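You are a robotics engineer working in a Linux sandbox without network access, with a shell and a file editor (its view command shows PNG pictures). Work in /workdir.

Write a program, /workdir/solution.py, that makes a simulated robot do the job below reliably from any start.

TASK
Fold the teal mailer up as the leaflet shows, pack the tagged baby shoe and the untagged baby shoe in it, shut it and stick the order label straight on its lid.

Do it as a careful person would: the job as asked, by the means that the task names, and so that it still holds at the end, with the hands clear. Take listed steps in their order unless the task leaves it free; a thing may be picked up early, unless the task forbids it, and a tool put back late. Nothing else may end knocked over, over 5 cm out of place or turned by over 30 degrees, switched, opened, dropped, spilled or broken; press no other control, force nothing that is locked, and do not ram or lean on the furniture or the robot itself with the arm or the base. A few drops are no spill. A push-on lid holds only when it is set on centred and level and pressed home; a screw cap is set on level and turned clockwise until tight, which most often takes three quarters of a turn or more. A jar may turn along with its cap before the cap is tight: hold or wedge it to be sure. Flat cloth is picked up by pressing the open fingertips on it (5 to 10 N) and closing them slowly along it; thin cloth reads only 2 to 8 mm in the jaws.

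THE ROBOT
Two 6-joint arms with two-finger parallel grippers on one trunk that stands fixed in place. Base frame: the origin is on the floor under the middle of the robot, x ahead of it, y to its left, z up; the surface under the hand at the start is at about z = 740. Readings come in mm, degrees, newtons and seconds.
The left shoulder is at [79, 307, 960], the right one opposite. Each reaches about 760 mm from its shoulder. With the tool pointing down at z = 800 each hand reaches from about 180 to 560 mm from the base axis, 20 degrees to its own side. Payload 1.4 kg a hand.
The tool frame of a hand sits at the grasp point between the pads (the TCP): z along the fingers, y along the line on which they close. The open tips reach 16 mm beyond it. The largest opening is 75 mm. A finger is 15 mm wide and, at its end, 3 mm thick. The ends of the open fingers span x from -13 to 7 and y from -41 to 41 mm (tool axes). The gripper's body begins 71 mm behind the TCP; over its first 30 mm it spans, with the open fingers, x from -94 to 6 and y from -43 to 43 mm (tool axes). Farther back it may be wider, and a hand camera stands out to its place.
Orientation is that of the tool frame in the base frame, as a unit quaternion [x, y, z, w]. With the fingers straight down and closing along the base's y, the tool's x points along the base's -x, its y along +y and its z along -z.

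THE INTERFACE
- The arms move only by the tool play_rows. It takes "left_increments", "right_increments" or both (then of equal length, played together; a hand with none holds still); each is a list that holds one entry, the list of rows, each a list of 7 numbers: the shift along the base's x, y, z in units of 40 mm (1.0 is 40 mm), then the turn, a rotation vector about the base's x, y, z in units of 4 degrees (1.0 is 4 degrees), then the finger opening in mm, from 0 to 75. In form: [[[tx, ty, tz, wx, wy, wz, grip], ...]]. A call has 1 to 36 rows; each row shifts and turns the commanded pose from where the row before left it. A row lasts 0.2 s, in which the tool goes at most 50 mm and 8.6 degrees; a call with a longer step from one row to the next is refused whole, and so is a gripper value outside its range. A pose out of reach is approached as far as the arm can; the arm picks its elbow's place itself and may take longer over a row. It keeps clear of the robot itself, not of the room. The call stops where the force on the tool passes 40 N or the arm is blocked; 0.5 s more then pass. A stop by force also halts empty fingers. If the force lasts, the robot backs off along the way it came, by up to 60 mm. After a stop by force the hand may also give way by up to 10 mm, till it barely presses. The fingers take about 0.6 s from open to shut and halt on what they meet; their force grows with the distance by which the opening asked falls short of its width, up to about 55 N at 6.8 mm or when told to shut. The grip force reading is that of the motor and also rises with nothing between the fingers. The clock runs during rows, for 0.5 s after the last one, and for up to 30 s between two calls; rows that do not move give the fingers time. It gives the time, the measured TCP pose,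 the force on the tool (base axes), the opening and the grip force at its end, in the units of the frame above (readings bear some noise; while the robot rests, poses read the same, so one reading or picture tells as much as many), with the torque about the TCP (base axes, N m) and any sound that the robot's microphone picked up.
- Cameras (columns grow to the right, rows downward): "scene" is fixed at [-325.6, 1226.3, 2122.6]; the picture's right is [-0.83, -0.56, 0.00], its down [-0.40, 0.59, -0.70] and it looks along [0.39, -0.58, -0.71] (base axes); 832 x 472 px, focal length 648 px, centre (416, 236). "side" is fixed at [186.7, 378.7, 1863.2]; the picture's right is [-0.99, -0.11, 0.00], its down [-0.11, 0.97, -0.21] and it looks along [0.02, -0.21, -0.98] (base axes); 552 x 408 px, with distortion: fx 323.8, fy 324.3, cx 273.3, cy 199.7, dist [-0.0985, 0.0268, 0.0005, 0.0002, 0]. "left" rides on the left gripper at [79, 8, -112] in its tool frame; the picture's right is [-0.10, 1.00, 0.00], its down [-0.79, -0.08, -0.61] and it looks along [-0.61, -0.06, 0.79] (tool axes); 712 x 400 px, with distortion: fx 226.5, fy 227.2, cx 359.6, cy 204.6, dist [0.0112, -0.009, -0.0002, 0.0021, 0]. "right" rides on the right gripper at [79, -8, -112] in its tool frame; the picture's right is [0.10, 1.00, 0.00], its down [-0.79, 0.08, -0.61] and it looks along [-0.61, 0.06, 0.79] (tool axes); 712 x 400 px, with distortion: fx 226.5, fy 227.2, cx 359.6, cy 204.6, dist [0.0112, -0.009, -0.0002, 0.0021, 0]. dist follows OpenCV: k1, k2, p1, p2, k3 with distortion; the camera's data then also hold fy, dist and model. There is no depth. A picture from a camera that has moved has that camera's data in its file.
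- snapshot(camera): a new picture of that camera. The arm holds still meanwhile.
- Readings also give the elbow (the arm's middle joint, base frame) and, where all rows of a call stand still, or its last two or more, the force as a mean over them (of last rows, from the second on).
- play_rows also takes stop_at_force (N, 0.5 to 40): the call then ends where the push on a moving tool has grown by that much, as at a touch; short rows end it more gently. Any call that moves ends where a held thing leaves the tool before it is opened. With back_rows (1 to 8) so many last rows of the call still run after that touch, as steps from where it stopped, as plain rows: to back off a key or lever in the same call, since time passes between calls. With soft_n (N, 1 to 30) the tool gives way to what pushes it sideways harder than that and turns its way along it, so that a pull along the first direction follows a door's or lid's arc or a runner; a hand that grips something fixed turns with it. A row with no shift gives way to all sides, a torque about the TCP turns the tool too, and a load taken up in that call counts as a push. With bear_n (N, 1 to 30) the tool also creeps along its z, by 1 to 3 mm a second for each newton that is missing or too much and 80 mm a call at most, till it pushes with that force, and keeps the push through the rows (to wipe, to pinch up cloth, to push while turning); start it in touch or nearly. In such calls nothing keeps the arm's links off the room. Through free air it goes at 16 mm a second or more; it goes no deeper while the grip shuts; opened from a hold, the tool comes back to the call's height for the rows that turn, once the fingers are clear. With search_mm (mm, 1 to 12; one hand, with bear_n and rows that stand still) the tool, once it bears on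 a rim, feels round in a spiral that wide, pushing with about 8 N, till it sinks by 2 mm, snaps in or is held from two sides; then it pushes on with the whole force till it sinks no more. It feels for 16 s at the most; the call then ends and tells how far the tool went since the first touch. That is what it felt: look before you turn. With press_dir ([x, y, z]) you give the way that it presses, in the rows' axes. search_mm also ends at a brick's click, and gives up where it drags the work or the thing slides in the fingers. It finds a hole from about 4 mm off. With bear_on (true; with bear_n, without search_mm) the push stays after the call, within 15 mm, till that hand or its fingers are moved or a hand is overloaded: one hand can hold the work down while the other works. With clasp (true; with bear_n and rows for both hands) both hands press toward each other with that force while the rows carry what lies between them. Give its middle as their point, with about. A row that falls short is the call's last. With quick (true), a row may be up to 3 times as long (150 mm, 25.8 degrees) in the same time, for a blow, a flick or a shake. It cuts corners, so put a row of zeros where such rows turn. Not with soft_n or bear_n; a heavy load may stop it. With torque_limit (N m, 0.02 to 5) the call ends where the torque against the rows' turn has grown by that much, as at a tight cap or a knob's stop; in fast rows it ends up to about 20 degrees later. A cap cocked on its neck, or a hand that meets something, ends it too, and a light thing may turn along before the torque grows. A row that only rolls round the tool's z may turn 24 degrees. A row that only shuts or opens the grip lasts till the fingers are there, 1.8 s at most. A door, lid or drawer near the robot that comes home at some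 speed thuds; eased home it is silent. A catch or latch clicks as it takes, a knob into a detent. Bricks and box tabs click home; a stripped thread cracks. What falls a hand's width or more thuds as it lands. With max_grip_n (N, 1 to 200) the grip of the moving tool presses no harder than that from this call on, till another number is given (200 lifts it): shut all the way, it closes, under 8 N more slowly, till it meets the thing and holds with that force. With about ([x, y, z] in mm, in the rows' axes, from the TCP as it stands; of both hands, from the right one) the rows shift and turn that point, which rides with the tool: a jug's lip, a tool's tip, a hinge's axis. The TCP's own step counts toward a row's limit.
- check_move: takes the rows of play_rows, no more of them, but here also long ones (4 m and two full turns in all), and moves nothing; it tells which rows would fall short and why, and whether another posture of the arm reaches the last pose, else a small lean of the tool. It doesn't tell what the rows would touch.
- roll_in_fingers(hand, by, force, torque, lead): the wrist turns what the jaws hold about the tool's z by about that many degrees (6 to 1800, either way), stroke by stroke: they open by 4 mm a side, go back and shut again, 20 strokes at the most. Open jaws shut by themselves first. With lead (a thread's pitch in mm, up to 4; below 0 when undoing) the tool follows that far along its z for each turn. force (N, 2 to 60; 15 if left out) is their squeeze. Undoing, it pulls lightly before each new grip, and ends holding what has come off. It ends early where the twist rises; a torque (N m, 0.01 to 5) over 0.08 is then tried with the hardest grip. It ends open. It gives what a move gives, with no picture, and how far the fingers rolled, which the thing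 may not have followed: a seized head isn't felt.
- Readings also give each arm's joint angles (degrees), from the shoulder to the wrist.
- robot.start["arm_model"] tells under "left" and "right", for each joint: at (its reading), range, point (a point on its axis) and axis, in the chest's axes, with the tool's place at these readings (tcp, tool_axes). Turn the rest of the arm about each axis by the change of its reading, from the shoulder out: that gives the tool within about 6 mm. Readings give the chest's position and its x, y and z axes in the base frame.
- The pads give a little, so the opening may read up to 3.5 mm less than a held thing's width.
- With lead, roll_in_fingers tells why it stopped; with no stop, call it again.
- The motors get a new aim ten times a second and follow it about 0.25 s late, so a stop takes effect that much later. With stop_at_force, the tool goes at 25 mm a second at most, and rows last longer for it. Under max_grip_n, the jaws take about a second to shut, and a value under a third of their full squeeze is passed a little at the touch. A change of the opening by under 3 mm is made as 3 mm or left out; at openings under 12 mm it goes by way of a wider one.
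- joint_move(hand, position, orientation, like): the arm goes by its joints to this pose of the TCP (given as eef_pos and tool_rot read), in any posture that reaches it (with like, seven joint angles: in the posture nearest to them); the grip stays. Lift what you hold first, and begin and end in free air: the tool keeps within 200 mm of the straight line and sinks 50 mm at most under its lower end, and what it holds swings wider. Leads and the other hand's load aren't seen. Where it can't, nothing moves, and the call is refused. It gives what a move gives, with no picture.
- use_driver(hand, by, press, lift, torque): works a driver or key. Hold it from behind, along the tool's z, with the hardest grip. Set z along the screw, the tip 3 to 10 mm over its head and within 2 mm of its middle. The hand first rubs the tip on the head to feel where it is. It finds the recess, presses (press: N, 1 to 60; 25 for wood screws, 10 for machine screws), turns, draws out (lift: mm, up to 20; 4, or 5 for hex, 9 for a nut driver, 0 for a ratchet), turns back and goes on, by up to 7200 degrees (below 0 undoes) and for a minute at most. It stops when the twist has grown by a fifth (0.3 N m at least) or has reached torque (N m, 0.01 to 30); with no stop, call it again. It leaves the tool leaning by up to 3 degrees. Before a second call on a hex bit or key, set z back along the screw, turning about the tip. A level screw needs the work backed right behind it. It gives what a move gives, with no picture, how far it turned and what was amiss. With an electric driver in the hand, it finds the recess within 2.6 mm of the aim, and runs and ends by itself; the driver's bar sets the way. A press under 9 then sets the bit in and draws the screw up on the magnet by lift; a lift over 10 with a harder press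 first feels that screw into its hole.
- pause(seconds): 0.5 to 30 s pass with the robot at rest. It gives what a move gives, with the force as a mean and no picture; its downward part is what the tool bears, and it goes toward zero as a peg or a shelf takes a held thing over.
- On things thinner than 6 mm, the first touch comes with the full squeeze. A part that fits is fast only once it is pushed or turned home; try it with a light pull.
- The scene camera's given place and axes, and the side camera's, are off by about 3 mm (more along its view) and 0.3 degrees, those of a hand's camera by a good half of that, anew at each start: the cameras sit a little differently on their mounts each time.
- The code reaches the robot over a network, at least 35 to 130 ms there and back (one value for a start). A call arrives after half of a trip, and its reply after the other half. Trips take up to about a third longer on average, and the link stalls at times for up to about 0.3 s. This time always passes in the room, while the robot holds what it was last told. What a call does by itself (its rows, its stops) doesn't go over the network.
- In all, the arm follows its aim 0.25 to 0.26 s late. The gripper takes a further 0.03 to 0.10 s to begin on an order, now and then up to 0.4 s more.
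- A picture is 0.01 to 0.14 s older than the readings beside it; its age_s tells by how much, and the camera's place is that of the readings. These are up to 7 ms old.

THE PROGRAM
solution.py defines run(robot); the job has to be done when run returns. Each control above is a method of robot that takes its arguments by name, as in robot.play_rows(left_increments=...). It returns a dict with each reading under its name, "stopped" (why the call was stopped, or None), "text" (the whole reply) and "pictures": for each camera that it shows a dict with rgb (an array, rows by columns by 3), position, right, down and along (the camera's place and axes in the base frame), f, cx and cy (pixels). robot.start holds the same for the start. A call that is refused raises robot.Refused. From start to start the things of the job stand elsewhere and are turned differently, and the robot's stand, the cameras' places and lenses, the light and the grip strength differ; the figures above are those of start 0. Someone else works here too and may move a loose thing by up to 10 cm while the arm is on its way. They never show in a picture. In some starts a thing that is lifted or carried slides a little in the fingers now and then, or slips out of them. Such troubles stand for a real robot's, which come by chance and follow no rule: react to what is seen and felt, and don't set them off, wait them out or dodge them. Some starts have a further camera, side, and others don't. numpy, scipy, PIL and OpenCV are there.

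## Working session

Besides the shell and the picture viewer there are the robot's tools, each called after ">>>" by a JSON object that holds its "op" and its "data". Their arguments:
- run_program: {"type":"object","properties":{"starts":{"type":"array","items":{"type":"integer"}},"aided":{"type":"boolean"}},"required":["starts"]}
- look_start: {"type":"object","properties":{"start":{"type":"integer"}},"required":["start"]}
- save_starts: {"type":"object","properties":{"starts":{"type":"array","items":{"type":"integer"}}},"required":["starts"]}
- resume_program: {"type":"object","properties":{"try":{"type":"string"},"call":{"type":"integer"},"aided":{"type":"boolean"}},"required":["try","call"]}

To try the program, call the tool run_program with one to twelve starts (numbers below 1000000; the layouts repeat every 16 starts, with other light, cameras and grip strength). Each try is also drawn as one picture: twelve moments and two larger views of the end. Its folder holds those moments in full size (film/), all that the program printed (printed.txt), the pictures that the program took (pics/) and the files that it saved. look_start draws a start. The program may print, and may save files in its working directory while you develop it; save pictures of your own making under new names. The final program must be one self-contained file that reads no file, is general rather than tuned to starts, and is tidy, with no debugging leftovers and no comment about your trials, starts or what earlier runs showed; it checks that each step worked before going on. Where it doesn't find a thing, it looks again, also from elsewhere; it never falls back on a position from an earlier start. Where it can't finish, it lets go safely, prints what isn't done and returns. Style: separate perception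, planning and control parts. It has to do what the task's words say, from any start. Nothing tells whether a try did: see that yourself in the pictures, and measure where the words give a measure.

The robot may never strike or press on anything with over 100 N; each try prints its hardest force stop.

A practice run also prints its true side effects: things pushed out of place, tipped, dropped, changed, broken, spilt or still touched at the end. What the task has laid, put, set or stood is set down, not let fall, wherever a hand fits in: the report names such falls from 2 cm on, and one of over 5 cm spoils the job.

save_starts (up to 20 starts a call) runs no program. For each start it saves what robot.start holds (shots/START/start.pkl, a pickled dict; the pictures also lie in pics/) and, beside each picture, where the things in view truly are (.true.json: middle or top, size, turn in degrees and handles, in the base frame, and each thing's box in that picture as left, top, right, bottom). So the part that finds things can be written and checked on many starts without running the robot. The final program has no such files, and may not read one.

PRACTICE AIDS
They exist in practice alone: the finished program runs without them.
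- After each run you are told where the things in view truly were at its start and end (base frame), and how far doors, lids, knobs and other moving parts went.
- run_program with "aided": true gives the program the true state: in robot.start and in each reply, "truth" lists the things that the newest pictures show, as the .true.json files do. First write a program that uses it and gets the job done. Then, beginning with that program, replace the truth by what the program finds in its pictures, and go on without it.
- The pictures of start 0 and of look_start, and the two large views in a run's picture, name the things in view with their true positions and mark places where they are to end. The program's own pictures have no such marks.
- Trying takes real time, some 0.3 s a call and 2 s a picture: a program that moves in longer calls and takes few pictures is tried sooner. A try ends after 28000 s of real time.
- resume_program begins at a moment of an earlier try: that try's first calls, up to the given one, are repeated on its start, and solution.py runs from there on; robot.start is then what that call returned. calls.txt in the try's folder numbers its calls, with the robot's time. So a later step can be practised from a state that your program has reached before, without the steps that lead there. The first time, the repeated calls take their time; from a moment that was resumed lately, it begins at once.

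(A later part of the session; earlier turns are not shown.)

```bash
cd /workdir && cat src/c_perception.py
```

```text
# =============================================================================
# Perception: pictures and colours
# =============================================================================

TEAL = np.array([75.0, 150.0, 157.0], np.float32)
_CORNERS = np.vstack([np.eye(3), -np.eye(3), unit(list(itertools.product((-1, 1), repeat=3)))])


class Picture:
    """A picture with its camera's lens and pose, and what is known of its pixels."""

    def __init__(self, camera, data, arms):
        self.camera, self.arms = camera, arms
        self.rgb = np.asarray(data["rgb"])
        self.height, self.width = self.rgb.shape[:2]
        self.focal = np.array([data["f"], data.get("fy", data["f"])], float)
        self.centre = np.array([data["cx"], data["cy"]], float)
        self.distortion = np.array(data.get("dist", np.zeros(5)), float)
        axes = np.array([data["right"], data["down"], data["along"]], float).T
        self.pose = pose(Rotation.from_matrix(axes).as_matrix(), data["position"])
        self.gain = np.ones(3, np.float32)
        self.hidden = np.zeros(self.rgb.shape[:2], bool)

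    def project(self, points, camera=None):
        """Pixels of points; those behind the camera or far off its axis come out far outside."""
        local = apply(invert(self.pose if camera is None else camera), points)
        depth = np.maximum(local[..., 2], 1e-3)
        x, y = local[..., 0] / depth, local[..., 1] / depth
        k1, k2, p1, p2, k3 = self.distortion
        r2 = np.minimum(x * x + y * y, 3.6)
        radial = 1 + r2 * (k1 + r2 * (k2 + r2 * k3))
        xc, yc = np.clip(x, -2, 2), np.clip(y, -2, 2)
        u = x * radial + 2 * p1 * xc * yc + p2 * (r2 + 2 * xc * xc)
        v = y * radial + p1 * (r2 + 2 * yc * yc) + 2 * p2 * xc * yc
        return np.clip(np.stack([u, v], -1) * self.focal + self.centre, -2e4, 2e4)

    def inside(self, pixels, border=4):
        return ((pixels >= border) & (pixels <= np.array([self.width, self.height]) - 1 - border)).all(-1)

    def shows(self, pixels):
        """Which pixels lie in the picture and off the robot's arms."""
        u, v = np.moveaxis(np.clip(pixels, 0, (self.width - 1, self.height - 1)).round().astype(int), -1, 0)
        return self.inside(pixels) & ~self.hidden[v, u]

    def silhouette(self, polygons, shrink=1):
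        """Mask of flat polygons in space, cut off just before the camera."""
        mask = np.zeros((self.height // shrink, self.width // shrink), np.uint8)
        points = np.vstack(polygons)
        cuts = np.cumsum([len(polygon) for polygon in polygons[:-1]], dtype=int)
        depths = np.split((points - self.pose[:3, 3]) @ self.pose[:3, 2] - 15, cuts)
        for polygon, pixels, depth in zip(polygons, np.split(self.project(points), cuts), depths):
            if depth.max() <= 0:
                continue
            if depth.min() < 0:
                after, beyond = np.roll(polygon, -1, axis=0), np.roll(depth, -1)
                crossing = polygon + (after - polygon) * (depth / (depth - beyond + 1e-9))[:, None]
                pixels = self.project(np.stack([polygon, crossing], 1)[np.c_[depth >= 0, depth * beyond < 0]])
            cv2.fillPoly(mask, [(((pixels + 0.5) / shrink - 0.5) * 8).round().astype(np.int32)], 1, shift=3)
        return mask

    def register(self, models):
        """Takes a hand camera's pose from its arm's model, and marks the pixels that the arms hide."""
        if self.camera in HANDS:
            self.pose = models[self.camera].camera(self.arms[self.camera][0])
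        mask = np.zeros(self.hidden.shape, np.uint8)
        for hand, (posture, opening) in self.arms.items():
            spheres = arm_spheres(hand, models[hand].true_joints(posture[0]), opening)
            parts = [spheres[:23], spheres[23:46], spheres[PALM], spheres[58:61]]
            if hand != self.camera:
                parts += [spheres[STALK], spheres[66:69], spheres[69:74], spheres[74:]]
            for part in parts:
                points = (part[:, None, :3] + (part[:, None, 3:] + 2) * _CORNERS).reshape(-1, 3)
                points = points[(points - self.pose[:3, 3]) @ self.pose[:3, 2] > 15]
                if len(points):
                    cv2.fillConvexPoly(mask, cv2.convexHull(self.project(points).astype(np.int32)), 1)
        self.hidden = mask > 0

    def colours(self):
        """Brightness, and how much redder and bluer than green each pixel is."""
        rgb = cv2.GaussianBlur(self.rgb.astype(np.float32), (0, 0), 0.6) * self.gain
        light = rgb.mean(2)
        return light, (rgb[..., 0] - rgb[..., 1]) / (light + 8), (rgb[..., 2] - rgb[..., 1]) / (light + 8)


def white_balance(picture):
    """Gains that give the mailer its known colour, or None if the picture shows too little of it."""
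    rgb = picture.rgb.astype(np.float32)
    teal = (np.minimum(rgb[..., 1], rgb[..., 2]) > 1.55 * rgb[..., 0]) & (rgb[..., 1] > 50)
    teal = cv2.erode(teal.astype(np.uint8), np.ones((7, 7), np.uint8)) > 0
    return TEAL / np.median(rgb[teal], axis=0) if teal.sum() > 300 else None


def ramp(values, none, full):
    return np.clip((values - none) / (full - none), 0, 1)


def is_teal(light, red, blue):
    return ramp(red, -0.2, -0.35)


def is_wood(light, red, blue):
    return ramp(blue, -0.09, -0.16) * ramp(blue, -0.6, -0.45) * ramp(red, -0.02, 0.04)


def is_white(light, red, blue):
    return ramp(light, 85, 125) * ramp(np.hypot(red, blue), 0.19, 0.12)


def is_pink(light, red, blue):
    return ramp(red, 0.08, 0.2) * ramp(blue, -0.08, 0.0) * ramp(light, 30, 50)


def mailer_evidence(*colours):
    return 1.3 * is_teal(*colours) - 0.7 * is_wood(*colours) - 0.3


def shoe_evidence(*colours):
    return 0.6 + 0.4 * is_pink(*colours) - 1.6 * np.maximum(is_wood(*colours), is_teal(*colours))


def feeder_evidence(light, red, blue):
    return is_white(light, red, blue) - ramp(light, 115, 90) * ramp(blue, -0.05, 0.05) * ramp(red, -0.3, -0.2)


def sample(image, pixels):
    """Bilinear values of an image on a two-dimensional array of pixels."""
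    pixels = pixels.astype(np.float32)
    return cv2.remap(image, pixels[..., 0], pixels[..., 1], cv2.INTER_LINEAR, borderMode=cv2.BORDER_REPLICATE)


# =============================================================================
# Perception: finding shapes on a plane
# =============================================================================

TABLE_AREA = (100.0, 900.0, -700.0, 800.0)


class Chart:
    """Evidence from several pictures, mapped on a part of a frame's xy plane; nought where nothing is seen."""

    def __init__(self, pictures, evidence, frame, area, cell):
        self.frame, self.cell, self.origin = frame, cell, np.array(area[::2], float)
        self.xy = np.stack(np.meshgrid(np.arange(*area[:2], cell), np.arange(*area[2:], cell)), -1)
        points = apply(frame, np.dstack([self.xy, 0 * self.xy[..., 0]]))
        total, weights = np.zeros((2, *self.xy.shape[:2]), np.float32)
        for picture in pictures:
            pixels = picture.project(points)
            sight = picture.pose[:3, 3] - points
            sharpness = picture.focal[0] * np.abs(sight @ frame[:3, 2]) / (sight**2).sum(-1)
            weight = picture.shows(pixels) * sharpness
            total += weight * sample(evidence(*picture.colours()), pixels)
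            weights += weight
        self.values, self.seen = total / (weights + 1e-3), weights > 0

    def match(self, parts, yaws, allowed=None):
        """Best place of a pattern of (polygon, weight) parts, later ones on top: its frame and its score up to 1."""
        reach = int(max(np.linalg.norm(polygon, axis=1).max() for polygon, _ in parts) / self.cell) + 1
        best = (-np.inf, None)
        for yaw in yaws:
            kernel = np.zeros((2 * reach + 1,) * 2, np.float32)
            for polygon, weight in parts:
                corners = polygon @ spin(Z * yaw)[:2, :2].T / self.cell + reach
                cv2.fillPoly(kernel, [(corners * 8).round().astype(np.int32)], weight, shift=3)
            scores = cv2.filter2D(self.values, -1, kernel / np.abs(kernel).sum(), borderType=cv2.BORDER_CONSTANT)
            if allowed is not None:
                scores[~allowed] = -1
            at = np.unravel_index(scores.argmax(), scores.shape)
            if scores[at] > best[0]:
                best = (scores[at], self.frame @ shift(*self.xy[at]) @ turn(Z, yaw))
        return best[1], best[0]

    def within(self, polygon):
        mask = np.zeros(self.values.shape, np.uint8)
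        cv2.fillPoly(mask, [((polygon - self.origin) / self.cell).round().astype(np.int32)], 1)
        return mask > 0


def find_blank(pictures):
    chart = Chart(pictures, mailer_evidence, planar(0, 0, 0), TABLE_AREA, 8.0)
    frame, score = chart.match([(BLANK_OUTLINE, 1)], range(0, 360, 5))
    return frame if score > 0.3 else None


def find_table(pictures):
    """The table's outline, and how far ahead the leaflet's foot stands."""
    wood, white = (Chart(pictures, kind, planar(0, 0, 0), TABLE_AREA, 4.0) for kind in (is_wood, is_white))
    bare = cv2.morphologyEx((wood.values > 0.5).astype(np.uint8), cv2.MORPH_OPEN, np.ones((7, 7), np.uint8))
    contours = sorted(cv2.findContours(bare, cv2.RETR_EXTERNAL, cv2.CHAIN_APPROX_SIMPLE)[0], key=cv2.contourArea)
    if not contours:
        raise Failed("the table is not in sight")
    large = [c for c in contours if cv2.contourArea(c) > 0.15 * cv2.contourArea(contours[-1])]
    outline = (cv2.convexHull(np.vstack(large))[:, 0] * wood.cell + wood.origin).astype(np.float32)
    board = cv2.erode((white.values > 0.5).astype(np.uint8), np.ones((25, 3), np.uint8)) > 0
    board &= white.within(outline) & (white.xy[..., 0] > outline[:, 0].min() + 380)
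    return outline, (white.xy[board][:, 0].min() if board.any() else outline[:, 0].max()) - 10.0


SHOE_PATTERN = [(rectangle(-68, 68, -33, 33), -0.6), (rectangle(-52, 52, -19, 19), 1)]


def find_shoes(pictures, outline, count, cell=4.0, area=TABLE_AREA):
    """Frames of up to so many shoes within an outline, x along each."""
    plane = shift(z=TABLE_Z + SHOE_HEIGHT / 2)
    chart, pink = (Chart(pictures, kind, plane, area, cell) for kind in (shoe_evidence, is_pink))
    allowed = chart.within(outline) & (cv2.blur(pink.values, (int(70 / cell),) * 2) > 0.025)
    shoes = []
    while len(shoes) < count and allowed.any():
        frame, score = chart.match(SHOE_PATTERN, np.arange(0, 180, 1.5 * cell), allowed)
        if score < 0.3:
            break
        shoes.append(shift(z=-SHOE_HEIGHT / 2) @ frame)
        allowed &= ~chart.within(apply(frame, raised(rectangle(-90, 90, -34, 34)))[:, :2])
    return shoes


def find_shoe_near(picture, expected, others):
    """The shoe nearest to its expected frame, other known shoes aside, headed like that frame; or None."""
    area = np.repeat(expected[:2, 3], 2) + (-190, 190, -190, 190)
    shoes = [shoe for shoe in find_shoes([picture], rectangle(*area), 2, 2.5, area)
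             if all(gap(shoe, other)[0] > min(35, gap(shoe, expected)[0]) for other in others)]
    if not shoes:
        return None
    shoe = min(shoes, key=lambda shoe: gap(shoe, expected)[0])
    return shoe @ turn(Z, 180 * (gap(shoe, expected)[1] > 90))


def shoe_lies_at(picture, spot):
    chart = Chart([picture], shoe_evidence, spot @ shift(z=SHOE_HEIGHT * 0.7), (-50, 50, -16, 16), 2.0)
    return (chart.values > 0).sum() > 0.35 * chart.seen.sum()


LABEL_SHAPE = rectangle(-LABEL_WIDTH / 2, LABEL_WIDTH / 2, -LABEL_LENGTH / 2, LABEL_LENGTH / 2)
LABEL_PATTERN = [(LABEL_SHAPE + 4 * np.sign(LABEL_SHAPE), -1), (LABEL_SHAPE, 1),
                 (LABEL_SHAPE - 4 * np.sign(LABEL_SHAPE), 0)]


def find_feeder(pictures, outline):
    """Frame of the label on the feeder, or None."""
    chart = Chart(pictures, feeder_evidence, shift(z=TABLE_Z + FEEDER_HEIGHT), TABLE_AREA, 4.0)
    frame, score = chart.match([(FEEDER_TOP, -1), (LABEL_SHAPE, 2)], range(0, 360, 5), chart.within(outline))
    return frame if score > 0.45 else None


def find_label(pictures, guess, reach=20.0, turned=12):
    """Frame of the label near a guess and in its plane, or None."""
    area = np.array([-1, 1, -1, 1]) * (reach + 60)
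    chart = Chart(pictures, lambda *colours: 2 * is_white(*colours) - 1, guess, area, 1.0)
    frame, score = chart.match(LABEL_PATTERN, range(-turned, turned + 1), np.abs(chart.xy).max(-1) <= reach)
    return frame if score > 0.4 else None


# =============================================================================
# Perception: fitting outlines
# =============================================================================

def outline_samples(polygon, spacing=4.0):
    """Points along a counter-clockwise polygon, with their outward normals."""
    points, normals = [], []
    for a, b in zip(polygon, np.roll(polygon, -1, axis=0)):
        length = np.linalg.norm(b - a)
        if length >= 6:
            along = (b - a) / length
            for distance in np.linspace(2.5, length - 2.5, max(1, int(length / spacing))):
                points.append([*(a + along * distance), 0])
                normals.append([along[1], -along[0], 0])
    return np.array(points), np.array(normals)


def edge_normals(picture, camera, points, normals, tangents):
    """Pixels of edge points, and the unit image normals that point out of the shape."""
    pixels = picture.project(points, camera)
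    along = picture.project(points + tangents, camera) - pixels
    across = np.c_[along[:, 1], -along[:, 0]] / (np.linalg.norm(along, axis=1, keepdims=True) + 1e-9)
    outward = ((picture.project(points + normals, camera) - pixels) * across).sum(1)
    return pixels, across * np.sign(outward)[:, None]


def tealness(picture):
    light, red, blue = picture.colours()
    return (blue / 2 - red) * (light + 8)


def profiles(image, pixels, normals, span):
    """Values along the normals, half a pixel apart, to three pixels beyond the span."""
    offsets = np.arange(-span - 3, span + 3.01, 0.5)
    points = pixels[:, None] + normals[:, None] * offsets[None, :, None]
    return sample(image, points) if len(points) else np.zeros((0, len(offsets)))


def strongest(change, pixels, normals, least):
    """Pixels where a change along the normals peaks, and whether it is large enough."""
    best = np.clip(change.argmax(1), 1, change.shape[1] - 2)
    before, peak, after = (change[np.arange(len(best)), best + k] for k in (-1, 0, 1))
    fraction = np.clip(0.5 * (before - after) / (before - 2 * peak + after - 1e-6), -1, 1)
    offset = 0.5 * (best + fraction - (change.shape[1] - 1) / 2)
    return pixels + normals * offset[:, None], (peak > least) & (before > 0) & (after > 0)


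def find_edges(image, pixels, normals, span, contrast=8.0):
    """Searches along the normals for a fall from clearly positive to clearly negative values."""
    values = profiles(image, pixels, normals, span)
    fall = (values[:, 4:-8] - values[:, 8:-4]) * ((values[:, :-12] > contrast) & (values[:, 12:] < -contrast))
    return strongest(fall, pixels, normals, 0.7 * contrast)


def find_steps(shade, pixels, normals, span):
    """Searches along the normals for a step in shade, up or down."""
    values = profiles(shade, pixels, normals, span)
    return strongest(np.abs(values[:, 4:-8] - values[:, 8:-4]), pixels, normals, 0.12)


def robust_steps(residuals, start, scale, damping, rounds=4):
    """Gauss-Newton with Cauchy weights and a pull toward nought; gives the solution and its residuals."""
    x = np.array(start, float)
    for _ in range(rounds):
        r = residuals(x)
        jacobian = np.array([(residuals(x + 1e-3 * e) - r) / 1e-3 for e in np.eye(len(x))]).T
        weight = 1 / (1 + (r / scale) ** 2)
        x = x - np.linalg.solve(jacobian.T @ (jacobian * weight[:, None]) + np.diag(damping),
                                jacobian.T @ (weight * r) + damping * x)
    return x, residuals(x)


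def fit_blank(picture, blank, spans=(25, 16, 10, 6, 4, 3, 3)):
    """Pose of the camera over the flat blank and the outline points that it sees, or None."""
    image, camera = tealness(picture), invert(blank) @ picture.pose
    points, normals = outline_samples(BLANK_OUTLINE)
    tangents = np.cross(Z, normals)
    for span in spans:
        points[:, 2] = np.where(((camera[:3, 3] - points) * normals).sum(1) > 0, CARD / 2, CARD)
        pixels, across = edge_normals(picture, camera, points, normals, tangents)
        edges, found = find_edges(image, pixels, across, span)
        found &= picture.shows(edges)
        if found.sum() < 40:
            return None

        def moved(x):
            return pose(spin(x[:3]) @ camera[:3, :3], camera[:3, 3] + x[3:])

        step, errors = robust_steps(
            lambda x: ((picture.project(points[found], moved(x)) - edges[found]) * across[found]).sum(1),
            np.zeros(6), span / 5, np.array([0.03] * 3 + [0.003] * 3))
        camera = moved(step)
    good = np.abs(errors) < 1.0
    return (camera, points[found][good]) if good.sum() >= 60 and good.mean() > 0.75 else None


def view_of_blank(picture, blank):
    """The same, found afresh in the picture if the blank is not where it is expected."""
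    view = fit_blank(picture, blank)
    if view is None:
        blank = find_blank([picture])
        view = None if blank is None else fit_blank(picture, blank)
    return view


FINGERTIPS = np.array([[5.5, -39.7, 16.0], [5.5, 39.7, 16.0]])


def fingertip_pixels(picture, mount):
    """Pixels of the two open fingertips in a hand camera's picture."""
    image = picture.rgb.max(2).astype(np.float32)
    tips = []
    for u, v in np.round(picture.project(FINGERTIPS, mount)).astype(int):
        patch = cv2.resize(image[v - 14:v + 22, u - 18:u + 18], None, fx=4, fy=4, interpolation=cv2.INTER_CUBIC)
        level = (np.percentile(patch[-40:], 15) + np.median(patch[:24])) / 2
        labels = cv2.connectedComponents((patch < level).astype(np.uint8))[1]
        rows, columns = np.nonzero(labels == np.bincount(labels[-8:].ravel(), minlength=2)[1:].argmax() + 1)
        near = (rows >= rows.min(initial=999) + 6) & (rows < rows.min(initial=999) + 22)
        if len(rows) < 100 or not near.any():
            return None
        tips.append([u - 18.5 + (columns[near].mean() + 0.5) / 4, v - 14.5 + rows.min() / 4])
    return np.array(tips)


def calibrate_fingers(model, pictures):
    """Finds where the camera sits relative to the fingertips."""
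    tips = [found for found in (fingertip_pixels(p, model.mount) for p in pictures) if found is not None]
    if tips:
        model.finger_shift = least_squares(
            lambda x: np.r_[(pictures[0].project(FINGERTIPS, shift(*x) @ model.mount)
                             - np.median(tips, axis=0)).ravel() / 0.3, x / 2.5], np.zeros(3)).x


def calibrate_arms(models, sessions):
    """Fits both arm models to sessions, each a guess of the blank's frame and views (picture, camera, points).

    Gives the frame in the last session and the mean error of its worst view, in pixels."""
    size, first = len(ArmModel.PRIOR), 3 * len(sessions)
    seen = [(index, picture, points[::len(points) // 16], picture.project(points[::len(points) // 16], camera))
            for index, (_, views) in enumerate(sessions) for picture, camera, points in views]
    guesses = np.array([(blank[0, 3], blank[1, 3], heading(blank)) for blank, _ in sessions])

    def errors(x):
        params = dict(zip(HANDS, x[first:].reshape(2, size)))
        frames = [planar(*place) for place in x[:first].reshape(-1, 3)]
        for index, picture, points, pixels in seen:
            camera = models[picture.camera].camera(picture.arms[picture.camera][0], params[picture.camera])
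            yield picture.project(apply(frames[index], points), camera) - pixels

    def residuals(x):
        priors = (x[first:].reshape(2, size) - ArmModel.PRIOR) / ArmModel.SPREAD
        drifts = (x[:first].reshape(-1, 3) - guesses) / (20, 20, 3)
        return np.concatenate([error * 4 / np.sqrt(len(error)) for error in errors(x)] + [priors, drifts], axis=None)

    x = least_squares(residuals, np.concatenate([guesses] + [models[hand].params for hand in HANDS], axis=None),
                      loss="soft_l1", f_scale=1.5, max_nfev=10).x
    for hand, params in zip(HANDS, x[first:].reshape(2, size)):
        models[hand].params = params
    misfits = [np.linalg.norm(error, axis=1).mean() for error in errors(x)]
    return planar(*x[first - 3:first]), max(misfits[-len(sessions[-1][1]):])


# =============================================================================
# Perception: following the mailer as it is folded
# =============================================================================

def _panel_map():
    """The flat blank in cells of one millimetre, each with its panel's number."""
    cells = np.full((2 * MAP_REACH, 2 * MAP_REACH), 255, np.uint8)
    for index, panel in enumerate(PANELS.values()):
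        cv2.fillPoly(cells, [((panel[3] + MAP_REACH) * 8).round().astype(np.int32)], index, shift=3)
    return cells


def panel_at(points):
    u, v = np.moveaxis(np.clip(points[..., :2] + MAP_REACH + 0.5, 0, 2 * MAP_REACH - 1).astype(int), -1, 0)
    return PANEL_MAP[v, u]


MAP_REACH = 300
PANEL_MAP = _panel_map()
_RIMS = [outline_samples(panel[3], 6.0) for panel in PANELS.values()]
RIM_PANEL = np.concatenate([np.full(len(points), index) for index, (points, _) in enumerate(_RIMS)])
RIM_POINTS, RIM_NORMALS = (np.vstack(part) for part in zip(*_RIMS))
RIM_NEIGHBOUR = panel_at(RIM_POINTS + 3 * RIM_NORMALS)


def in_plain_sight(frames, eye, points):
    """Which points no panel hides from an eye."""
    local = (np.vstack([eye, points]) - frames[:, None, :3, 3]) @ frames[:, :3, :3] - CARD / 2 * Z
    eyes, local = local[:, :1], local[:, 1:]
    behind = (eyes[..., 2] * local[..., 2] < 0) & (np.abs(local[..., 2]) > 1.5)
    crossing = eyes + (local - eyes) * (eyes[..., 2:] / (eyes[..., 2:] - local[..., 2:] + 1e-9))
    return ~(behind & (panel_at(crossing) == np.arange(len(frames))[:, None])).any(0)


class MailerView:
    """One picture, prepared for comparing it with models of the mailer."""

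    SHRINK, DIRECTIONS, EDGE_WORTH = 3, 6, 5.0

    def __init__(self, picture):
        self.picture = picture
        colours = picture.colours()
        teal = is_teal(*colours).astype(np.float32)
        self.tealness = tealness(picture)
        self.shade = np.log(colours[0] + 8)
        self.area = self.shrunk(mailer_evidence(*colours) * ~picture.hidden) * self.SHRINK**2
        self.teal = float((teal * ~picture.hidden).sum())
        features = cv2.GaussianBlur(np.dstack([self.shade * 16, teal * 6]), (0, 0), 1.2)
        du, dv = (cv2.Sobel(features, cv2.CV_32F, *order, scale=1 / 8) for order in ((1, 0), (0, 1)))
        near_teal = cv2.dilate(teal, np.ones((5, 5), np.uint8))
        self.edges = []
        for angle in np.arange(self.DIRECTIONS) * 180 / self.DIRECTIONS:
            across, along = (np.abs(du * cosd(a) + dv * sind(a)).max(2) for a in (angle, angle + 90))
            strength = cv2.dilate(ramp(across - along, 0.1, 0.7) * near_teal, np.ones((5, 5), np.uint8))
            self.edges.append(cv2.blur(strength, (5, 5)))
        self.edges = np.array(self.edges)

    def shrunk(self, image):
        rows, columns = (size // self.SHRINK for size in image.shape)
        return cv2.resize(image[:rows * self.SHRINK, :columns * self.SHRINK].astype(np.float32), (columns, rows),
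                          interpolation=cv2.INTER_AREA)

    def rims(self, frames):
        """The rim points that should show as edges: number, place on the panel, pixel, normal and scale."""
        eye = self.picture.pose[:3, 3]
        rotations, origins = frames[RIM_PANEL, :3, :3], frames[RIM_PANEL, :3, 3]
        local = RIM_POINTS + CARD * Z * (((eye - origins) * rotations[:, :, 2]).sum(1) > 0)[:, None]
        points, normals, tangents = (np.einsum("nij,nj->ni", rotations, v)
                                     for v in (local, RIM_NORMALS, np.cross(Z, RIM_NORMALS)))
        points += origins
        pixels, across = edge_normals(self.picture, None, points, normals, tangents)
        neighbours = frames[np.minimum(RIM_NEIGHBOUR, len(frames) - 1), :3, 2]
        smooth = (RIM_NEIGHBOUR < len(frames)) & ((neighbours * rotations[:, :, 2]).sum(1) > cosd(25))
        shown = np.flatnonzero(~smooth & self.picture.shows(pixels))
        shown = shown[in_plain_sight(frames, eye, points[shown])]
        scale = np.linalg.norm(self.picture.project(points[shown] + tangents[shown]) - pixels[shown], axis=1)
        return shown, local[shown], pixels[shown], across[shown], scale

    def covered(self, polygons):
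        """Teal that a model covers, less what it covers wrongly, in pixels."""
        return self.area[self.picture.silhouette(polygons, self.SHRINK) > 0].sum()

    def edge_support(self, frames):
        _, _, pixels, across, scale = self.rims(frames)
        direction = np.round(np.arctan2(across[:, 1], across[:, 0]) / np.pi * self.DIRECTIONS).astype(int)
        u, v = pixels.round().astype(int).T
        return self.EDGE_WORTH * 6.0 * np.minimum(scale, 2.5) @ (self.edges[direction % self.DIRECTIONS, v, u] - 0.35)

    def match_edges(self, mailer, span):
        """Rim points that have an edge near them: panel, place on it, the edge's pixel and its normal."""
        shown, local, pixels, across, _ = self.rims(mailer.frames())
        inner = sample(self.picture.silhouette(mailer.polygons()), (pixels + 3.5 * across)[None])[0] > 0
        edges, found = find_edges(self.tealness, pixels, across, span)
        steps, stepped = find_steps(self.shade, pixels, across, span)
        edges = np.where(inner[:, None], steps, edges)
        found = np.where(inner, stepped, found) & self.picture.shows(edges)
        return RIM_PANEL[shown[found]], local[found], edges[found], across[found]


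class MailerTracker:
    """Fits the mailer's model to pictures: first by search, then by least squares on its edges."""

    def __init__(self, pictures):
        self.views = [MailerView(picture) for picture in pictures]
        self.teal = sum(view.teal for view in self.views) + 1.0

    def overlap(self, mailer):
        polygons = mailer.polygons()
        return sum(view.covered(polygons) for view in self.views) / self.teal

    def score(self, mailer):
        frames = mailer.frames()
        return self.overlap(mailer) + sum(view.edge_support(frames) for view in self.views) / self.teal

    def search_place(self, mailer, step, score):
        best = score(mailer)
        while step >= 2:
            moves = [m for s in (step, -step) for m in (shift(x=s), shift(y=s), turn(Z, s / 2.5))]
            trials = [mailer.moved_to(mailer.frame @ move) for move in moves]
            scores = [score(trial) for trial in trials]
            if max(scores) > best:
                best, mailer = max(scores), trials[int(np.argmax(scores))]
            else:
                step /= 2
        return mailer

    def search_fold(self, mailer, name, low, high, expected):
        angles = np.r_[np.arange(low, high + 0.1, 3.0), expected]
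        scores = [self.score(mailer.with_folds({name: angle})) - 4e-3 * min(1.0, abs(angle - expected) / 30)
                  for angle in angles]
        return mailer.with_folds({name: angles[np.argmax(scores)]})

    def refine(self, mailer, spreads):
        """Also gives how many rim points agree with the fit."""
        damping = 3.0 / np.array([4.0, 4.0, 2.0, *spreads.values()]) ** 2

        def model(x):
            folds = {name: mailer.folds[name] + change for name, change in zip(spreads, x[3:])}
            return Mailer(mailer.frame @ shift(*x[:2]) @ turn(Z, x[2]), mailer.folds | folds)

        def residuals(x):
            frames = model(x).frames()
            return np.concatenate([
                ((view.picture.project(np.einsum("nij,nj->ni", frames[panel, :3, :3], local) + frames[panel, :3, 3])
                  - edges) * across).sum(1) for view, (panel, local, edges, across) in zip(self.views, seen)])

        x = np.zeros(len(damping))
        for span in (8, 5, 4):
            seen = [view.match_edges(model(x), span) for view in self.views]
            x, errors = robust_steps(residuals, x, span / 4, damping, rounds=2)
        return model(x), int((np.abs(errors) < 1.5).sum())

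    def search(self, mailer, doubtful, expected):
        for _ in range(2):
            for name, (low, high) in doubtful.items():
                mailer = self.search_fold(mailer, name, low, high, expected[name])
            mailer = self.search_place(mailer, 4.0, self.score)
        return mailer

    def fit(self, mailer, doubtful):
        """The mailer as the pictures show it; doubtful gives the range of each fold that may be far off."""
        starts = [mailer, self.search_place(mailer, 8.0, self.overlap)]
        distance, angle = gap(starts[0].frame, starts[1].frame)
        found = [self.search(start, doubtful, mailer.folds) for start in starts[:1 + (distance + 2 * angle > 5)]]
        best = max(found, key=lambda trial: self.score(trial) - 3e-4 * gap(trial.frame, mailer.frame)[0])
        spreads = {name: 4.0 if name in doubtful else 1.5 for name, angle in best.folds.items()
                   if name in doubtful or abs(angle) > 3}
        return self.refine(best, spreads)

    def explains(self, mailer, agreeing):
        return agreeing >= 25 and self.overlap(mailer) > 0.7

    def find_again(self, mailer):
        """Looks for a mailer that has been moved."""
        trials = [mailer.moved_to(shift(x, y) @ mailer.frame @ turn(Z, yaw))
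                  for x, y, yaw in itertools.product(range(-120, 121, 40), range(-120, 121, 40), (-20, 0, 20))]
        trials.sort(key=self.overlap, reverse=True)
        return max((self.search_place(trial, 16.0, self.overlap) for trial in trials[:3]), key=self.score)
```

```bash
cd /workdir && cat src/d_recipes.py
```

```text
# =============================================================================
# Planning: the moves of each step, in the mailer's frame
# =============================================================================

class Way:
    """A waypoint: tool pose, finger opening, and the force (N) that a point of the tool is to exert."""

    def __init__(self, tool, opening, push=(0, 0, 0), point=TIP):
        self.tool, self.opening = tool, opening
        self.push, self.point = np.asarray(push, float), np.asarray(point, float)

    def on(self, frame):
        return Way(frame @ self.tool, self.opening, frame[:3, :3] @ self.push, self.point)

    def lifted(self, height):
        return Way(shift(z=height) @ self.tool, self.opening)

    def opened(self, opening):
        return Way(self.tool, opening, self.push, self.point)


def attitude(inward=0.0, ahead=0.0, yaw=0.0):
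    """Tool rotation on a bench: fingers down and closing along x, turned by yaw, then pointed inward and ahead."""
    return spin((ahead, inward, 0)) @ spin(Z * yaw) @ facing(-Z, -Y)


class Bench:
    """A hand's own axes at the mailer: x toward its side, y away from the robot; the left hand's are mirrored."""

    def __init__(self, hand, lid_side=None):
        self.hand = hand
        self.axes = spin(Z * -90 * SIDE.get(lid_side, 0)) @ np.diag([-SIDE[hand], 1, 1])
        self.mirror = np.array([1, -SIDE[hand], 1])

    def way(self, rotation, point, target, opening, push=(0, 0, 0)):
        """The waypoint that puts a point of the tool on a target."""
        point = self.mirror * point
        return Way(place(self.axes @ rotation * self.mirror, point, self.axes @ target), opening,
                   self.axes @ push, point)

    def locate(self, tool, point):
        return apply(tool, self.mirror * point) @ self.axes


def ray(angle, run=X):
    """Direction of a panel that is folded up by this angle."""
    return run * cosd(angle) + Z * sind(angle)


def crease_moment(angle, stiffness):
    """Moment (N mm) that folds a fresh crease so far."""
    return stiffness * min(angle, 0.45 * angle + 5.5)


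def by(hand, ways):
    """Ways paired with their hand. Each move lists its telling ways so, for choosing where to make it."""
    return [(hand, way) for way in ways]


class Press:
    """Closed fingers that bear straight down on a spot."""

    def __init__(self, bench, rotation, spot, force, height=CARD):
        self.hand, self.spot = bench.hand, bench.axes @ (*spot, height)
        touch = bench.way(rotation, TIP, (*spot, height), 0)
        self.hover = touch.lifted(45)
        self.landing = [touch.lifted(3)] + [Way(touch.tool, 0, -f * Z) for f in (1, 3, 6, force)]

    def braced(self, push):
        """The press, leaning against a push of the other hand."""
        return Way(self.landing[-1].tool, 0, self.landing[-1].push - push)

    def ways(self):
        return by(self.hand, self.landing[-1:])


class Flap:
    """A flat panel that one finger of the open jaws takes up by its edge."""

    OPENING = 40.0

    def __init__(self, name, bench, holder, hinge, run, length, stiffness, rotation=attitude(), leans=(10, 30)):
        self.name, self.bench, self.hand, self.holder = name, bench, bench.hand, holder
        self.hinge, self.run = np.array([*hinge, 0.0]), np.array([*run, 0.0])
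        self.length, self.stiffness, self.rotation, self.leans = length, stiffness, rotation, leans
        self.edge = bench.axes @ (self.hinge + length * self.run)
        self.inward = bench.axes @ -self.run
        self.grip = 3.0 + 0.9 * max(stiffness, 1.7)
        self.hover = self.way(length + 9, 0).lifted(60)

    def finger(self, opening=OPENING, above=0.0):
        """The point of the outer finger that touches the card."""
        corner = np.clip(-20 * self.rotation[2, 0], -5, 5)
        return np.array([corner, np.sign(self.rotation[:, 1] @ self.run) * opening / 2, TIP[2] - above])

    def way(self, radius, angle, radial=0.0, across=0.0, rise=0.0, above=0.0, opening=OPENING, down=0.0):
        """The finger at a radius and angle about the crease, pushing toward the crease and across the card."""
        lean = spin(np.cross(Z, self.run) * (self.leans[0] + rise * (self.leans[1] - self.leans[0])))
        target = self.hinge + radius * ray(angle, self.run) - down * Z
        push = across * ray(angle + 90, self.run) - radial * ray(angle, self.run)
        return self.bench.way(lean @ self.rotation, self.finger(opening, above), target, opening, push)

    def polar(self, tool):
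        """Radius and angle of the finger about the crease."""
        offset = self.bench.locate(tool, self.finger()) - self.hinge
        return np.hypot(offset @ self.run, offset[2]), np.degrees(np.arctan2(offset[2], offset @ self.run))

    def landing(self, overhangs):
        """Down beside the edge: on the table, or just below the card where that overhangs the table."""
        if overhangs:
            return [self.way(self.length + 7, 0, down=6)]
        return [self.way(self.length + 7, 0, across=-force) for force in (1, 2.5, 5)]

    def catching(self, overhangs):
        if overhangs:
            return [self.way(self.length, 0, self.grip, down=6)]
        return [self.way(self.length, 0, self.grip + 3, -5), self.way(self.length, 0, self.grip, -1)]

    def lifting(self, radius, top):
        return [self.way(radius, angle, self.grip * np.interp(angle, (40, 80), (1, 0.8)),
                         crease_moment(angle, self.stiffness) / self.length)
                for angle in np.linspace(0, top, int(top / 8) + 2)]

    def leaving(self, radius, top):
        clear = self.way(radius + 14, top - 10)
        return [self.way(radius + 2, top), self.way(radius + 12, top - 10), clear.on(shift(*(-25 * self.inward)))]

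    def ways(self):
        return self.holder.ways() + by(self.hand, self.catching(False)[:1] + self.lifting(self.length, 60)[::3])


class FoldedFlap(Flap):
    """A flap that is folded far over, so that it springs back to about upright."""

    def __init__(self, *flap, last, press, rest, **options):
        super().__init__(*flap, **options)
        self.last, self.press, self.rest = last, press, rest

    def behind(self, angle):
        """The finger beside the raised edge, which is to meet it a little above the tip."""
        above = min(12.0, self.length * sind(angle) - 3)
        return self.way(self.length, angle, above=above).on(shift(*(-12 * self.inward))), above

    def sweeping(self, start):
        """From behind the raised flap over to its last angle."""
        above, radius = self.behind(start)[1], self.length - 13
        ways = [self.way(self.length, angle, np.interp(angle, (25, 55, 85), (self.grip - 1, 2, 0)),
                         crease_moment(angle, self.stiffness) / self.length, (angle - start) / 130,
                         np.interp(angle, (start, 85), (above, 12)))
                for angle in np.linspace(start, 85, 5)]
        ways += [self.way(radius, angle, 0, crease_moment(angle, self.stiffness) / radius + extra,
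                          min(1, (angle - start) / 130), opening=np.interp(angle, (100, 140), (40, 22)))
                 for angle, extra in [(angle, 0) for angle in np.linspace(100, self.last, 4)] + [(self.last, self.press)]]
        return ways

    def returning(self):
        radius = self.length - 13
        return [self.way(radius, self.last - 10, rise=1, opening=22), self.way(radius + 4, 120, rise=0.6, opening=34),
                self.way(radius + 8, 70, rise=0.3), self.way(radius + 8, 70, rise=0.3).lifted(70)]

    def ways(self):
        return super().ways() + by(self.hand, self.sweeping(29)[::2])


def first_folds(lid_side):
    """Front wall, far wing, near wing and tuck flap of a blank whose lid points to that side."""
    lid, front = Bench(lid_side, lid_side), Bench(OTHER[lid_side], lid_side)
    on_base, on_lid = Press(lid, attitude(40), (30, -30), 20), Press(front, attitude(45), (-155, -10), 14)
    wings = [FoldedFlap(f"{side} wing", lid, on_lid, (195, sign * WING_X), (0, sign), WING_END - WING_X, 2.0,
                        attitude(20, 0, 90), leans=(9, 9), last=175, press=6, rest=93)
             for side, sign in ((OTHER[lid_side], 1), (lid_side, -1))]
    return [FoldedFlap("front", front, on_base, (WALL_Y, -30), (1, 0), WALL_H, 3.0, last=152, press=2.5, rest=77),
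            *wings,
            FoldedFlap("tuck", lid, on_lid, (TUCK_Y, -10), (1, 0), TUCK_END - TUCK_Y, 3.0, last=172, press=2, rest=91)]


class BackWall:
    """The hand pinches the near wing and steers the lid so that it folds the back wall."""

    OVER = ((8, -8), (20, -20), (35, -35), (50, -48), (70, -62), (90, -75), (110, -88), (125, -100), (140, -112),
            (150, -121))
    BACK = ((130, -108, 0.65), (105, -85, 0.35), (82, -64, 0))
    RESULT = {"back": 63, "lid": -65}

    def __init__(self, lid_side):
        self.hand, self.bench = lid_side, Bench(lid_side, lid_side)
        self.holder = Press(Bench(OTHER[lid_side], lid_side), attitude(22), (20, -10), 20)

    def way(self, wall, lid, share=1.0, opening=0.0):
        target = (WALL_Y, -77, CARD / 2) + WALL_H * ray(wall) + 92 * ray(wall + lid) + 33 * ray(wall + lid + 90)
        force = share * (crease_moment(wall, 3) + crease_moment(-lid, 3) + 20) / WALL_H
        return self.bench.way(attitude(36 - wall - lid, 0, 90), np.zeros(3), target, opening, force * ray(wall + 90))

    def folding(self, start):
        return [self.way(wall, lid) for wall, lid in self.OVER if wall > start]

    def returning(self):
        return [self.way(*stage) for stage in self.BACK]

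    def ways(self):
        return self.holder.ways() + by(self.hand, self.folding(0)[::2] + self.returning())


class Ear:
    """The hand pinches an ear from above and twists it inward."""

    def __init__(self, hand, wall):
        self.hand, self.bench, self.wall, self.name = hand, Bench(hand), wall, f"{hand} {wall} ear"
        self.holder = Press(Bench(OTHER[hand]), attitude(25), (175, -20), 14)
        self.sign, self.radius, self.height, self.tilt, self.first, self.lean = {
            "front": (-1, 34, 44, 0, 20, 12), "back": (1, 48, 46, 30, 0, 8)}[wall]

    def way(self, angle, opening=0.0, aside=0.0):
        up, along = ear_axes(self.sign, self.lean, angle)
        target = (EAR_X, self.sign * (WALL_Y + aside), CARD / 2) + self.height * up + self.radius * along
        rotation = facing(-up * cosd(self.tilt) - along * sind(self.tilt), along * self.sign)
        return self.bench.way(rotation, np.zeros(3), target, opening)

    def astride(self, wall_angle, ear_angle):
        """The open jaws about the ear as it stands."""
        angle = max(self.first, ear_angle)
        aside = 40 * (cosd(wall_angle) - sind(self.lean)) + self.radius * sind(angle - ear_angle + 2)
        return self.way(angle, 50, 0.6 * aside), self.way(angle)

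    def twisting(self, start):
        return [self.way(angle) for angle in np.linspace(max(self.first, start), 150, 8)[1:]]

    def returning(self):
        return [self.way(angle) for angle in (126, 102, 78)]

    def ways(self):
        return self.holder.ways() + by(self.hand, [self.astride(70, -5)[0]] + self.twisting(0)[::2])


def ear_axes(sign, lean, angle):
    """Directions of an ear's crease and of the ear itself, on a wall that leans outward."""
    inward = np.array([0, -sign * cosd(lean), sind(lean)])
    return ray(90 - lean, sign * Y), X * cosd(angle) + inward * sind(angle)


def on_inner_wall(outer, rolled, radius, y):
    """A point of the inner wall, for the outer wall's angle and that of each of the two creases above it."""
    return ((SIDE_X, y, CARD / 2) + (TOP_X - SIDE_X) * ray(outer) + (INNER_X - TOP_X) * ray(outer + rolled)
            + radius * ray(outer + 2 * rolled))


class OuterWall(Flap):
    """The side panel is taken up by its edge, pinched, and pulled upright once, so that it stays half raised."""

    Y_AT = -8.0

    def __init__(self, hand, holder):
        super().__init__(f"{hand} outer", Bench(hand), holder, (146.2, self.Y_AT), (1, 0), INNER_END - 146.2, 1.2)
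        self.result = {f"{hand} outer": 38, f"{hand} top": 10, f"{hand} inner": 15}

    def astride(self, target, opening, lean=10.0, push=(0, 0, 0)):
        return self.bench.way(attitude(lean), (0, -opening / 2, 0), target, opening, push)

    def reaching(self):
        return [self.astride((213, self.Y_AT, 45), 45), self.astride((211, self.Y_AT, 24), 45)]

    def gathering(self):
        return [self.astride(on_inner_wall(outer, rolled, 57, self.Y_AT), opening, lean,
                             force * ray(outer + 2 * rolled + 90))
                for outer, rolled, opening, lean, force in
                ((0, 12, 45, 10, 0), (5, 20, 45, 10, 0.4), (14, 27, 32, 6, 0.6), (25, 31, 16, 3, 0.6))]

    def pinch(self, outer, rolled, share=1.0):
        return self.bench.way(attitude(90 - outer - 2 * rolled), np.zeros(3),
                              on_inner_wall(outer, rolled, 57, self.Y_AT), 0,
                              share * crease_moment(outer, 2) / WALL_H * ray(outer + 90))

    def raising(self):
        return [self.pinch(*stage) for stage in ((40, 24), (55, 17), (70, 11), (86, 5), (65, 8, 0.5), (42, 12, 0))]

    def ways(self):
        return super().ways() + by(self.hand, self.reaching() + self.raising()[::2])


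def outer_walls():
    return [OuterWall("right", Press(Bench("left"), attitude(30, 0, 90), (25, -5), 16)),
            OuterWall("left", Press(Bench("right"), attitude(15), (25, -30), 16))]


class Uprights:
    """One hand holds the front wall upright; the other draws the back wall up by its ear, then bears on both ears."""

    FINGER = (0, -39, 16)

    def __init__(self, hand):
        self.hand, self.helper = hand, OTHER[hand]

    def pinch(self, height=28.0, opening=0.0, force=0.0):
        return Bench(self.hand).way(attitude(30, 0, 90), TIP, (45, -WALL_Y, height), opening, -force * Z)

    def on_ear(self, lean, push=(0, 0, 0), inward=0.0, ahead=-2.0):
        up, along = ear_axes(1, lean, 79)
        target = (EAR_X - inward, WALL_Y, CARD / 2) + 55.2 * up + 23 * along
        return Bench(self.helper).way(attitude(18, ahead, 90), self.FINGER, target, 75, push)

    def drawing(self, lean):
        return [self.on_ear(lean).lifted(3), self.on_ear(lean, -Z), self.on_ear(lean - 1, (-0.4, -0.5, -2.5), 1),
                self.on_ear(lean - 5, (-1, -1, -3.5), 4), self.on_ear(12, (-1, -0.8, -4), 4)]

    def bearing(self, tool):
        """The rest of the way, with a sideways push that corrects the finger's drift so far."""
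        aside = -1 + np.clip(0.2 * (83.5 - Bench(self.helper).locate(tool, self.FINGER)[0]), -1.5, 1.5)
        last = self.on_ear(-1, (aside, 0, -9), 4, 0)
        return [self.on_ear(6, (aside, -0.6, -4), 4), self.on_ear(0, (aside, -0.3, -5), 4, 0),
                Way(last.tool, 75, last.push)]

    def ways(self):
        return by(self.hand, [self.pinch()]) + by(self.helper, [self.on_ear(30), self.on_ear(0)])


class InnerWall:
    """One finger pushes the side upright, both roll the inner wall down, clamp it and push its tabs home."""

    Y_AT = -20.0

    def __init__(self, hand, holder=None):
        self.hand, self.bench, self.holder = hand, Bench(hand), holder
        self.result = {f"{hand} outer": 90, f"{hand} top": 88, f"{hand} inner": 92, "front": 90, "back": 91,
                       f"{hand} front ear": 90, f"{hand} back ear": 90}
        self.hover = self.inner_finger((190, self.Y_AT, 125), 30, 0)

    def inner_finger(self, target, lean, opening, push=(0, 0, 0)):
        return self.bench.way(attitude(lean), (0, opening / 2 + 3, 16), target, opening, push)

    def outer_finger(self, height, lean, opening, down=0.0, inward=1.0):
        return self.bench.way(attitude(lean, np.interp(lean, (0, 20), (12, 0))), (0, -max(opening, 6) / 2, 16),
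                              (86.8, self.Y_AT, height), opening, (-inward, 0, -down))

    def reaching(self):
        return [self.inner_finger((185, self.Y_AT, 66), 35, 0)]

    def raising(self, rolled_already=0.0):
        stages = ((33, 12, 38, 5, 0), (45, 17, 44, 20, 0.3), (58, 19, 50, 38, 0.5), (70, 20, 55, 48, 0.7),
                  (80, 21, 55, 48, 1), (90, 21, 55, 48, 1.2))
        return [self.inner_finger(on_inner_wall(outer, max(rolled, rolled_already), 39, self.Y_AT), lean, opening,
                                  force * ray(outer + 2 * rolled + 90))
                for outer, rolled, lean, opening, force in stages]

    def rolling(self):
        return [self.outer_finger(*stage) for stage in ((50, 38, 48, 1, 1.2), (49, 18, 44, 2, 1.2),
                                                        (42, 4, 39, 2.5, 1.2), (28, 0, 31, 2.5, 1.2), (15, 0, 22, 2))]

    def clamp(self, down=0.0):
        return self.outer_finger(14, 0, 0, down)

    def astride(self, height, opening):
        return self.bench.way(attitude(0, 12), TIP, (EAR_X, self.Y_AT - max(0, height - 13) / 12, height), opening)

    def ways(self):
        ways = by(self.hand, self.reaching() + self.raising()[::2] + self.rolling()[::2])
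        return ways + (self.holder.ways() if self.holder else [])


def inner_walls():
    return [InnerWall("right"), InnerWall("left", Press(Bench("right"), attitude(20, 12), (26, -25), 14))]


BOX_HEIGHT = 61.0
LABEL_PLACE = shift(*LABEL_ON_LID, BOX_HEIGHT)


class Lid:
    """One hand's closed fingers bring the lid over; the other steadies the box, then guides the tuck flap in."""

    RESULT = {"lid": 90, "tuck": 90, "left wing": 90, "right wing": 90}

    def __init__(self, hand):
        self.hand, self.helper = hand, OTHER[hand]

    @staticmethod
    def on_lid(ajar, along, above, x):
        return (x, WALL_Y, 59) + along * ray(ajar, -Y) + above * ray(ajar + 90, -Y)

    def pinch(self, height=47.0, opening=0.0, force=0.0, x=40.0, y=-WALL_Y):
        return Bench(self.helper).way(attitude(60, 0, 90), TIP, (x, y, height), opening, (0, force / 4, -force))

    def unpinching(self):
        return [self.pinch(70, 14, x=62), self.pinch(72, 0, x=65, y=-100)]

    def push(self, ajar, slant=None, share=1.0, off=0.0, aside=0.0):
        """The fingers on the lid when it is so far ajar; they push at a slant from straight down."""
        slant = ajar if slant is None else slant
        along, x = np.interp(ajar, (60, 100), (68, 76)), np.interp(ajar, (100, 150), (15, 35))
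        force = share * 3 * (8 + 0.45 * max(0, 147 - ajar)) / along / cosd(ajar - slant)
        above = 1.5 + off + max(0, -cosd(ajar)) * (0.6 * (WING_X - x) + 3)
        rotation = attitude(np.interp(ajar, (50, 88), (45, 68)), np.interp(ajar, (110, 150), (0, 12)))
        return Bench(self.hand).way(rotation, (5, 0, 16), self.on_lid(ajar, along, above, x + aside), 0,
                                    -force * ray(slant + 90, -Y))

    def raising(self, start):
        stages = ((140,), (125,), (110,), (92, 75), (86, 60), (78, 45), (72, 36))
        return [self.push(start)] + [self.push(*stage) for stage in stages if stage[0] < start]

    def lowering(self):
        return [self.push(58, 22), self.push(48, 14)]

    def guide(self, ajar, fold, radius, force=0.0, off=0.0):
        """The helper's fingers on the outside of the tuck flap."""
        outward = ray(ajar - fold + 90, -Y)
        target = self.on_lid(ajar, TUCK_Y - LID_Y, 0, -5) + radius * ray(ajar - fold, -Y) + (4 + off) * outward
        return Bench(self.helper).way(attitude(45, 10, 90), TIP, target, 0, -force * outward)

    def tucking(self):
        """The ways of both hands."""
        guides = ((46, 91, 36), (44, 102, 36, 0.9), (42, 112, 36, 1.6), (34, 112, 36, 1.6), (26, 112, 36, 1.6),
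                  (18, 108, 27, 1.6), (18, 100, 22, 0, 30))
        pushes = ((48, 14), (44, 25), (42, 35), (34, 30), (26, 26), (15, 18, 1.4), (12, 0, 1.4))
        return {self.helper: [self.guide(*stage) for stage in guides],
                self.hand: [self.push(*stage) for stage in pushes]}

    def closing(self):
        return [self.push(6, 0, 1.5), self.push(0, 0, 1.5), self.push(0, 0, 3)]

    def press(self, x, y, force):
        """A press on the shut lid, at a spot given in the mailer's frame."""
        return Press(Bench(self.hand), attitude(45), (-SIDE[self.hand] * x, y), force, BOX_HEIGHT)

    def ways(self):
        return (by(self.hand, [self.push(154, share=0, off=14, aside=100), *self.raising(154)[::2], self.push(0)])
                + by(self.helper, [self.pinch(), self.unpinching()[-1], self.guide(46, 91, 36, off=25)]))


class LabelGrip:
    """A pinch on the label's free end; its ways lie in the label's frame."""

    PITCH, DEPTH, HANG = 35.0, 34.0, 41.0
    FREE = LABEL_LENGTH / 2 + DEPTH

    def __init__(self, hand, skew, camera_side):
        self.hand, self.skew, self.camera_side = hand, skew, camera_side

    def way(self, y, z, opening, pitch=PITCH, by_lower_finger=False):
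        rotation = spin(ray(90 - pitch, Y) * self.skew) @ facing(ray(-pitch, Y), X * self.camera_side)
        lower = -np.sign(rotation[:, 1] @ (Y + Z)) * opening / 2 * by_lower_finger
        return Way(place(rotation, TIP + lower * Y, (0, y, z)), opening)

    def hover(self):
        return self.way(-70, 8, 24)

    def pinch(self):
        return self.way(-self.DEPTH, 2, 24)

    def peeling(self):
        return [self.way(-28, 24, 0), self.way(-15, 55, 0), self.way(-15, 75, 0)]

    def label_in_tool(self):
        """Frame of the label as it hangs from the fingers."""
        return invert(self.way(0, 0, 0).tool) @ turn(X, -self.HANG) @ shift(y=self.DEPTH)

    def load(self):
        """Spheres that cover the label, in the tool's frame."""
        return np.c_[apply(self.label_in_tool(), raised(rectangle(-22, 22, 0, 35))), np.full(4, 8.0)]

    def laying(self):
        """The label's far end meets the lid first and stays put while the rest is let down."""
        return [self.way(LABEL_LENGTH / 2 - self.FREE * cosd(angle), self.FREE * sind(angle), 0)
                for angle in (self.HANG, 33, 25, 16, 9)]

    def unsticking(self):
        """The jaws open and tip up, which peels the glue off the lower finger."""
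        y = 2 - self.DEPTH
        return ([self.way(y, 10, 0)] + [self.way(y, 8, 16, by_lower_finger=True)] * 2
                + [self.way(y + 2, 4, 16, 55, True), self.way(y + 2, 4, 10, 70, True)])

    def withdrawing(self):
        y = 2 - self.DEPTH
        return [self.way(y - 30, 4, 10, 70, True), self.way(y - 30, 50, 10, 60)]

    def ways(self):
        return by(self.hand, [way.on(LABEL_PLACE) for way in self.laying()[::4] + self.withdrawing()])
```

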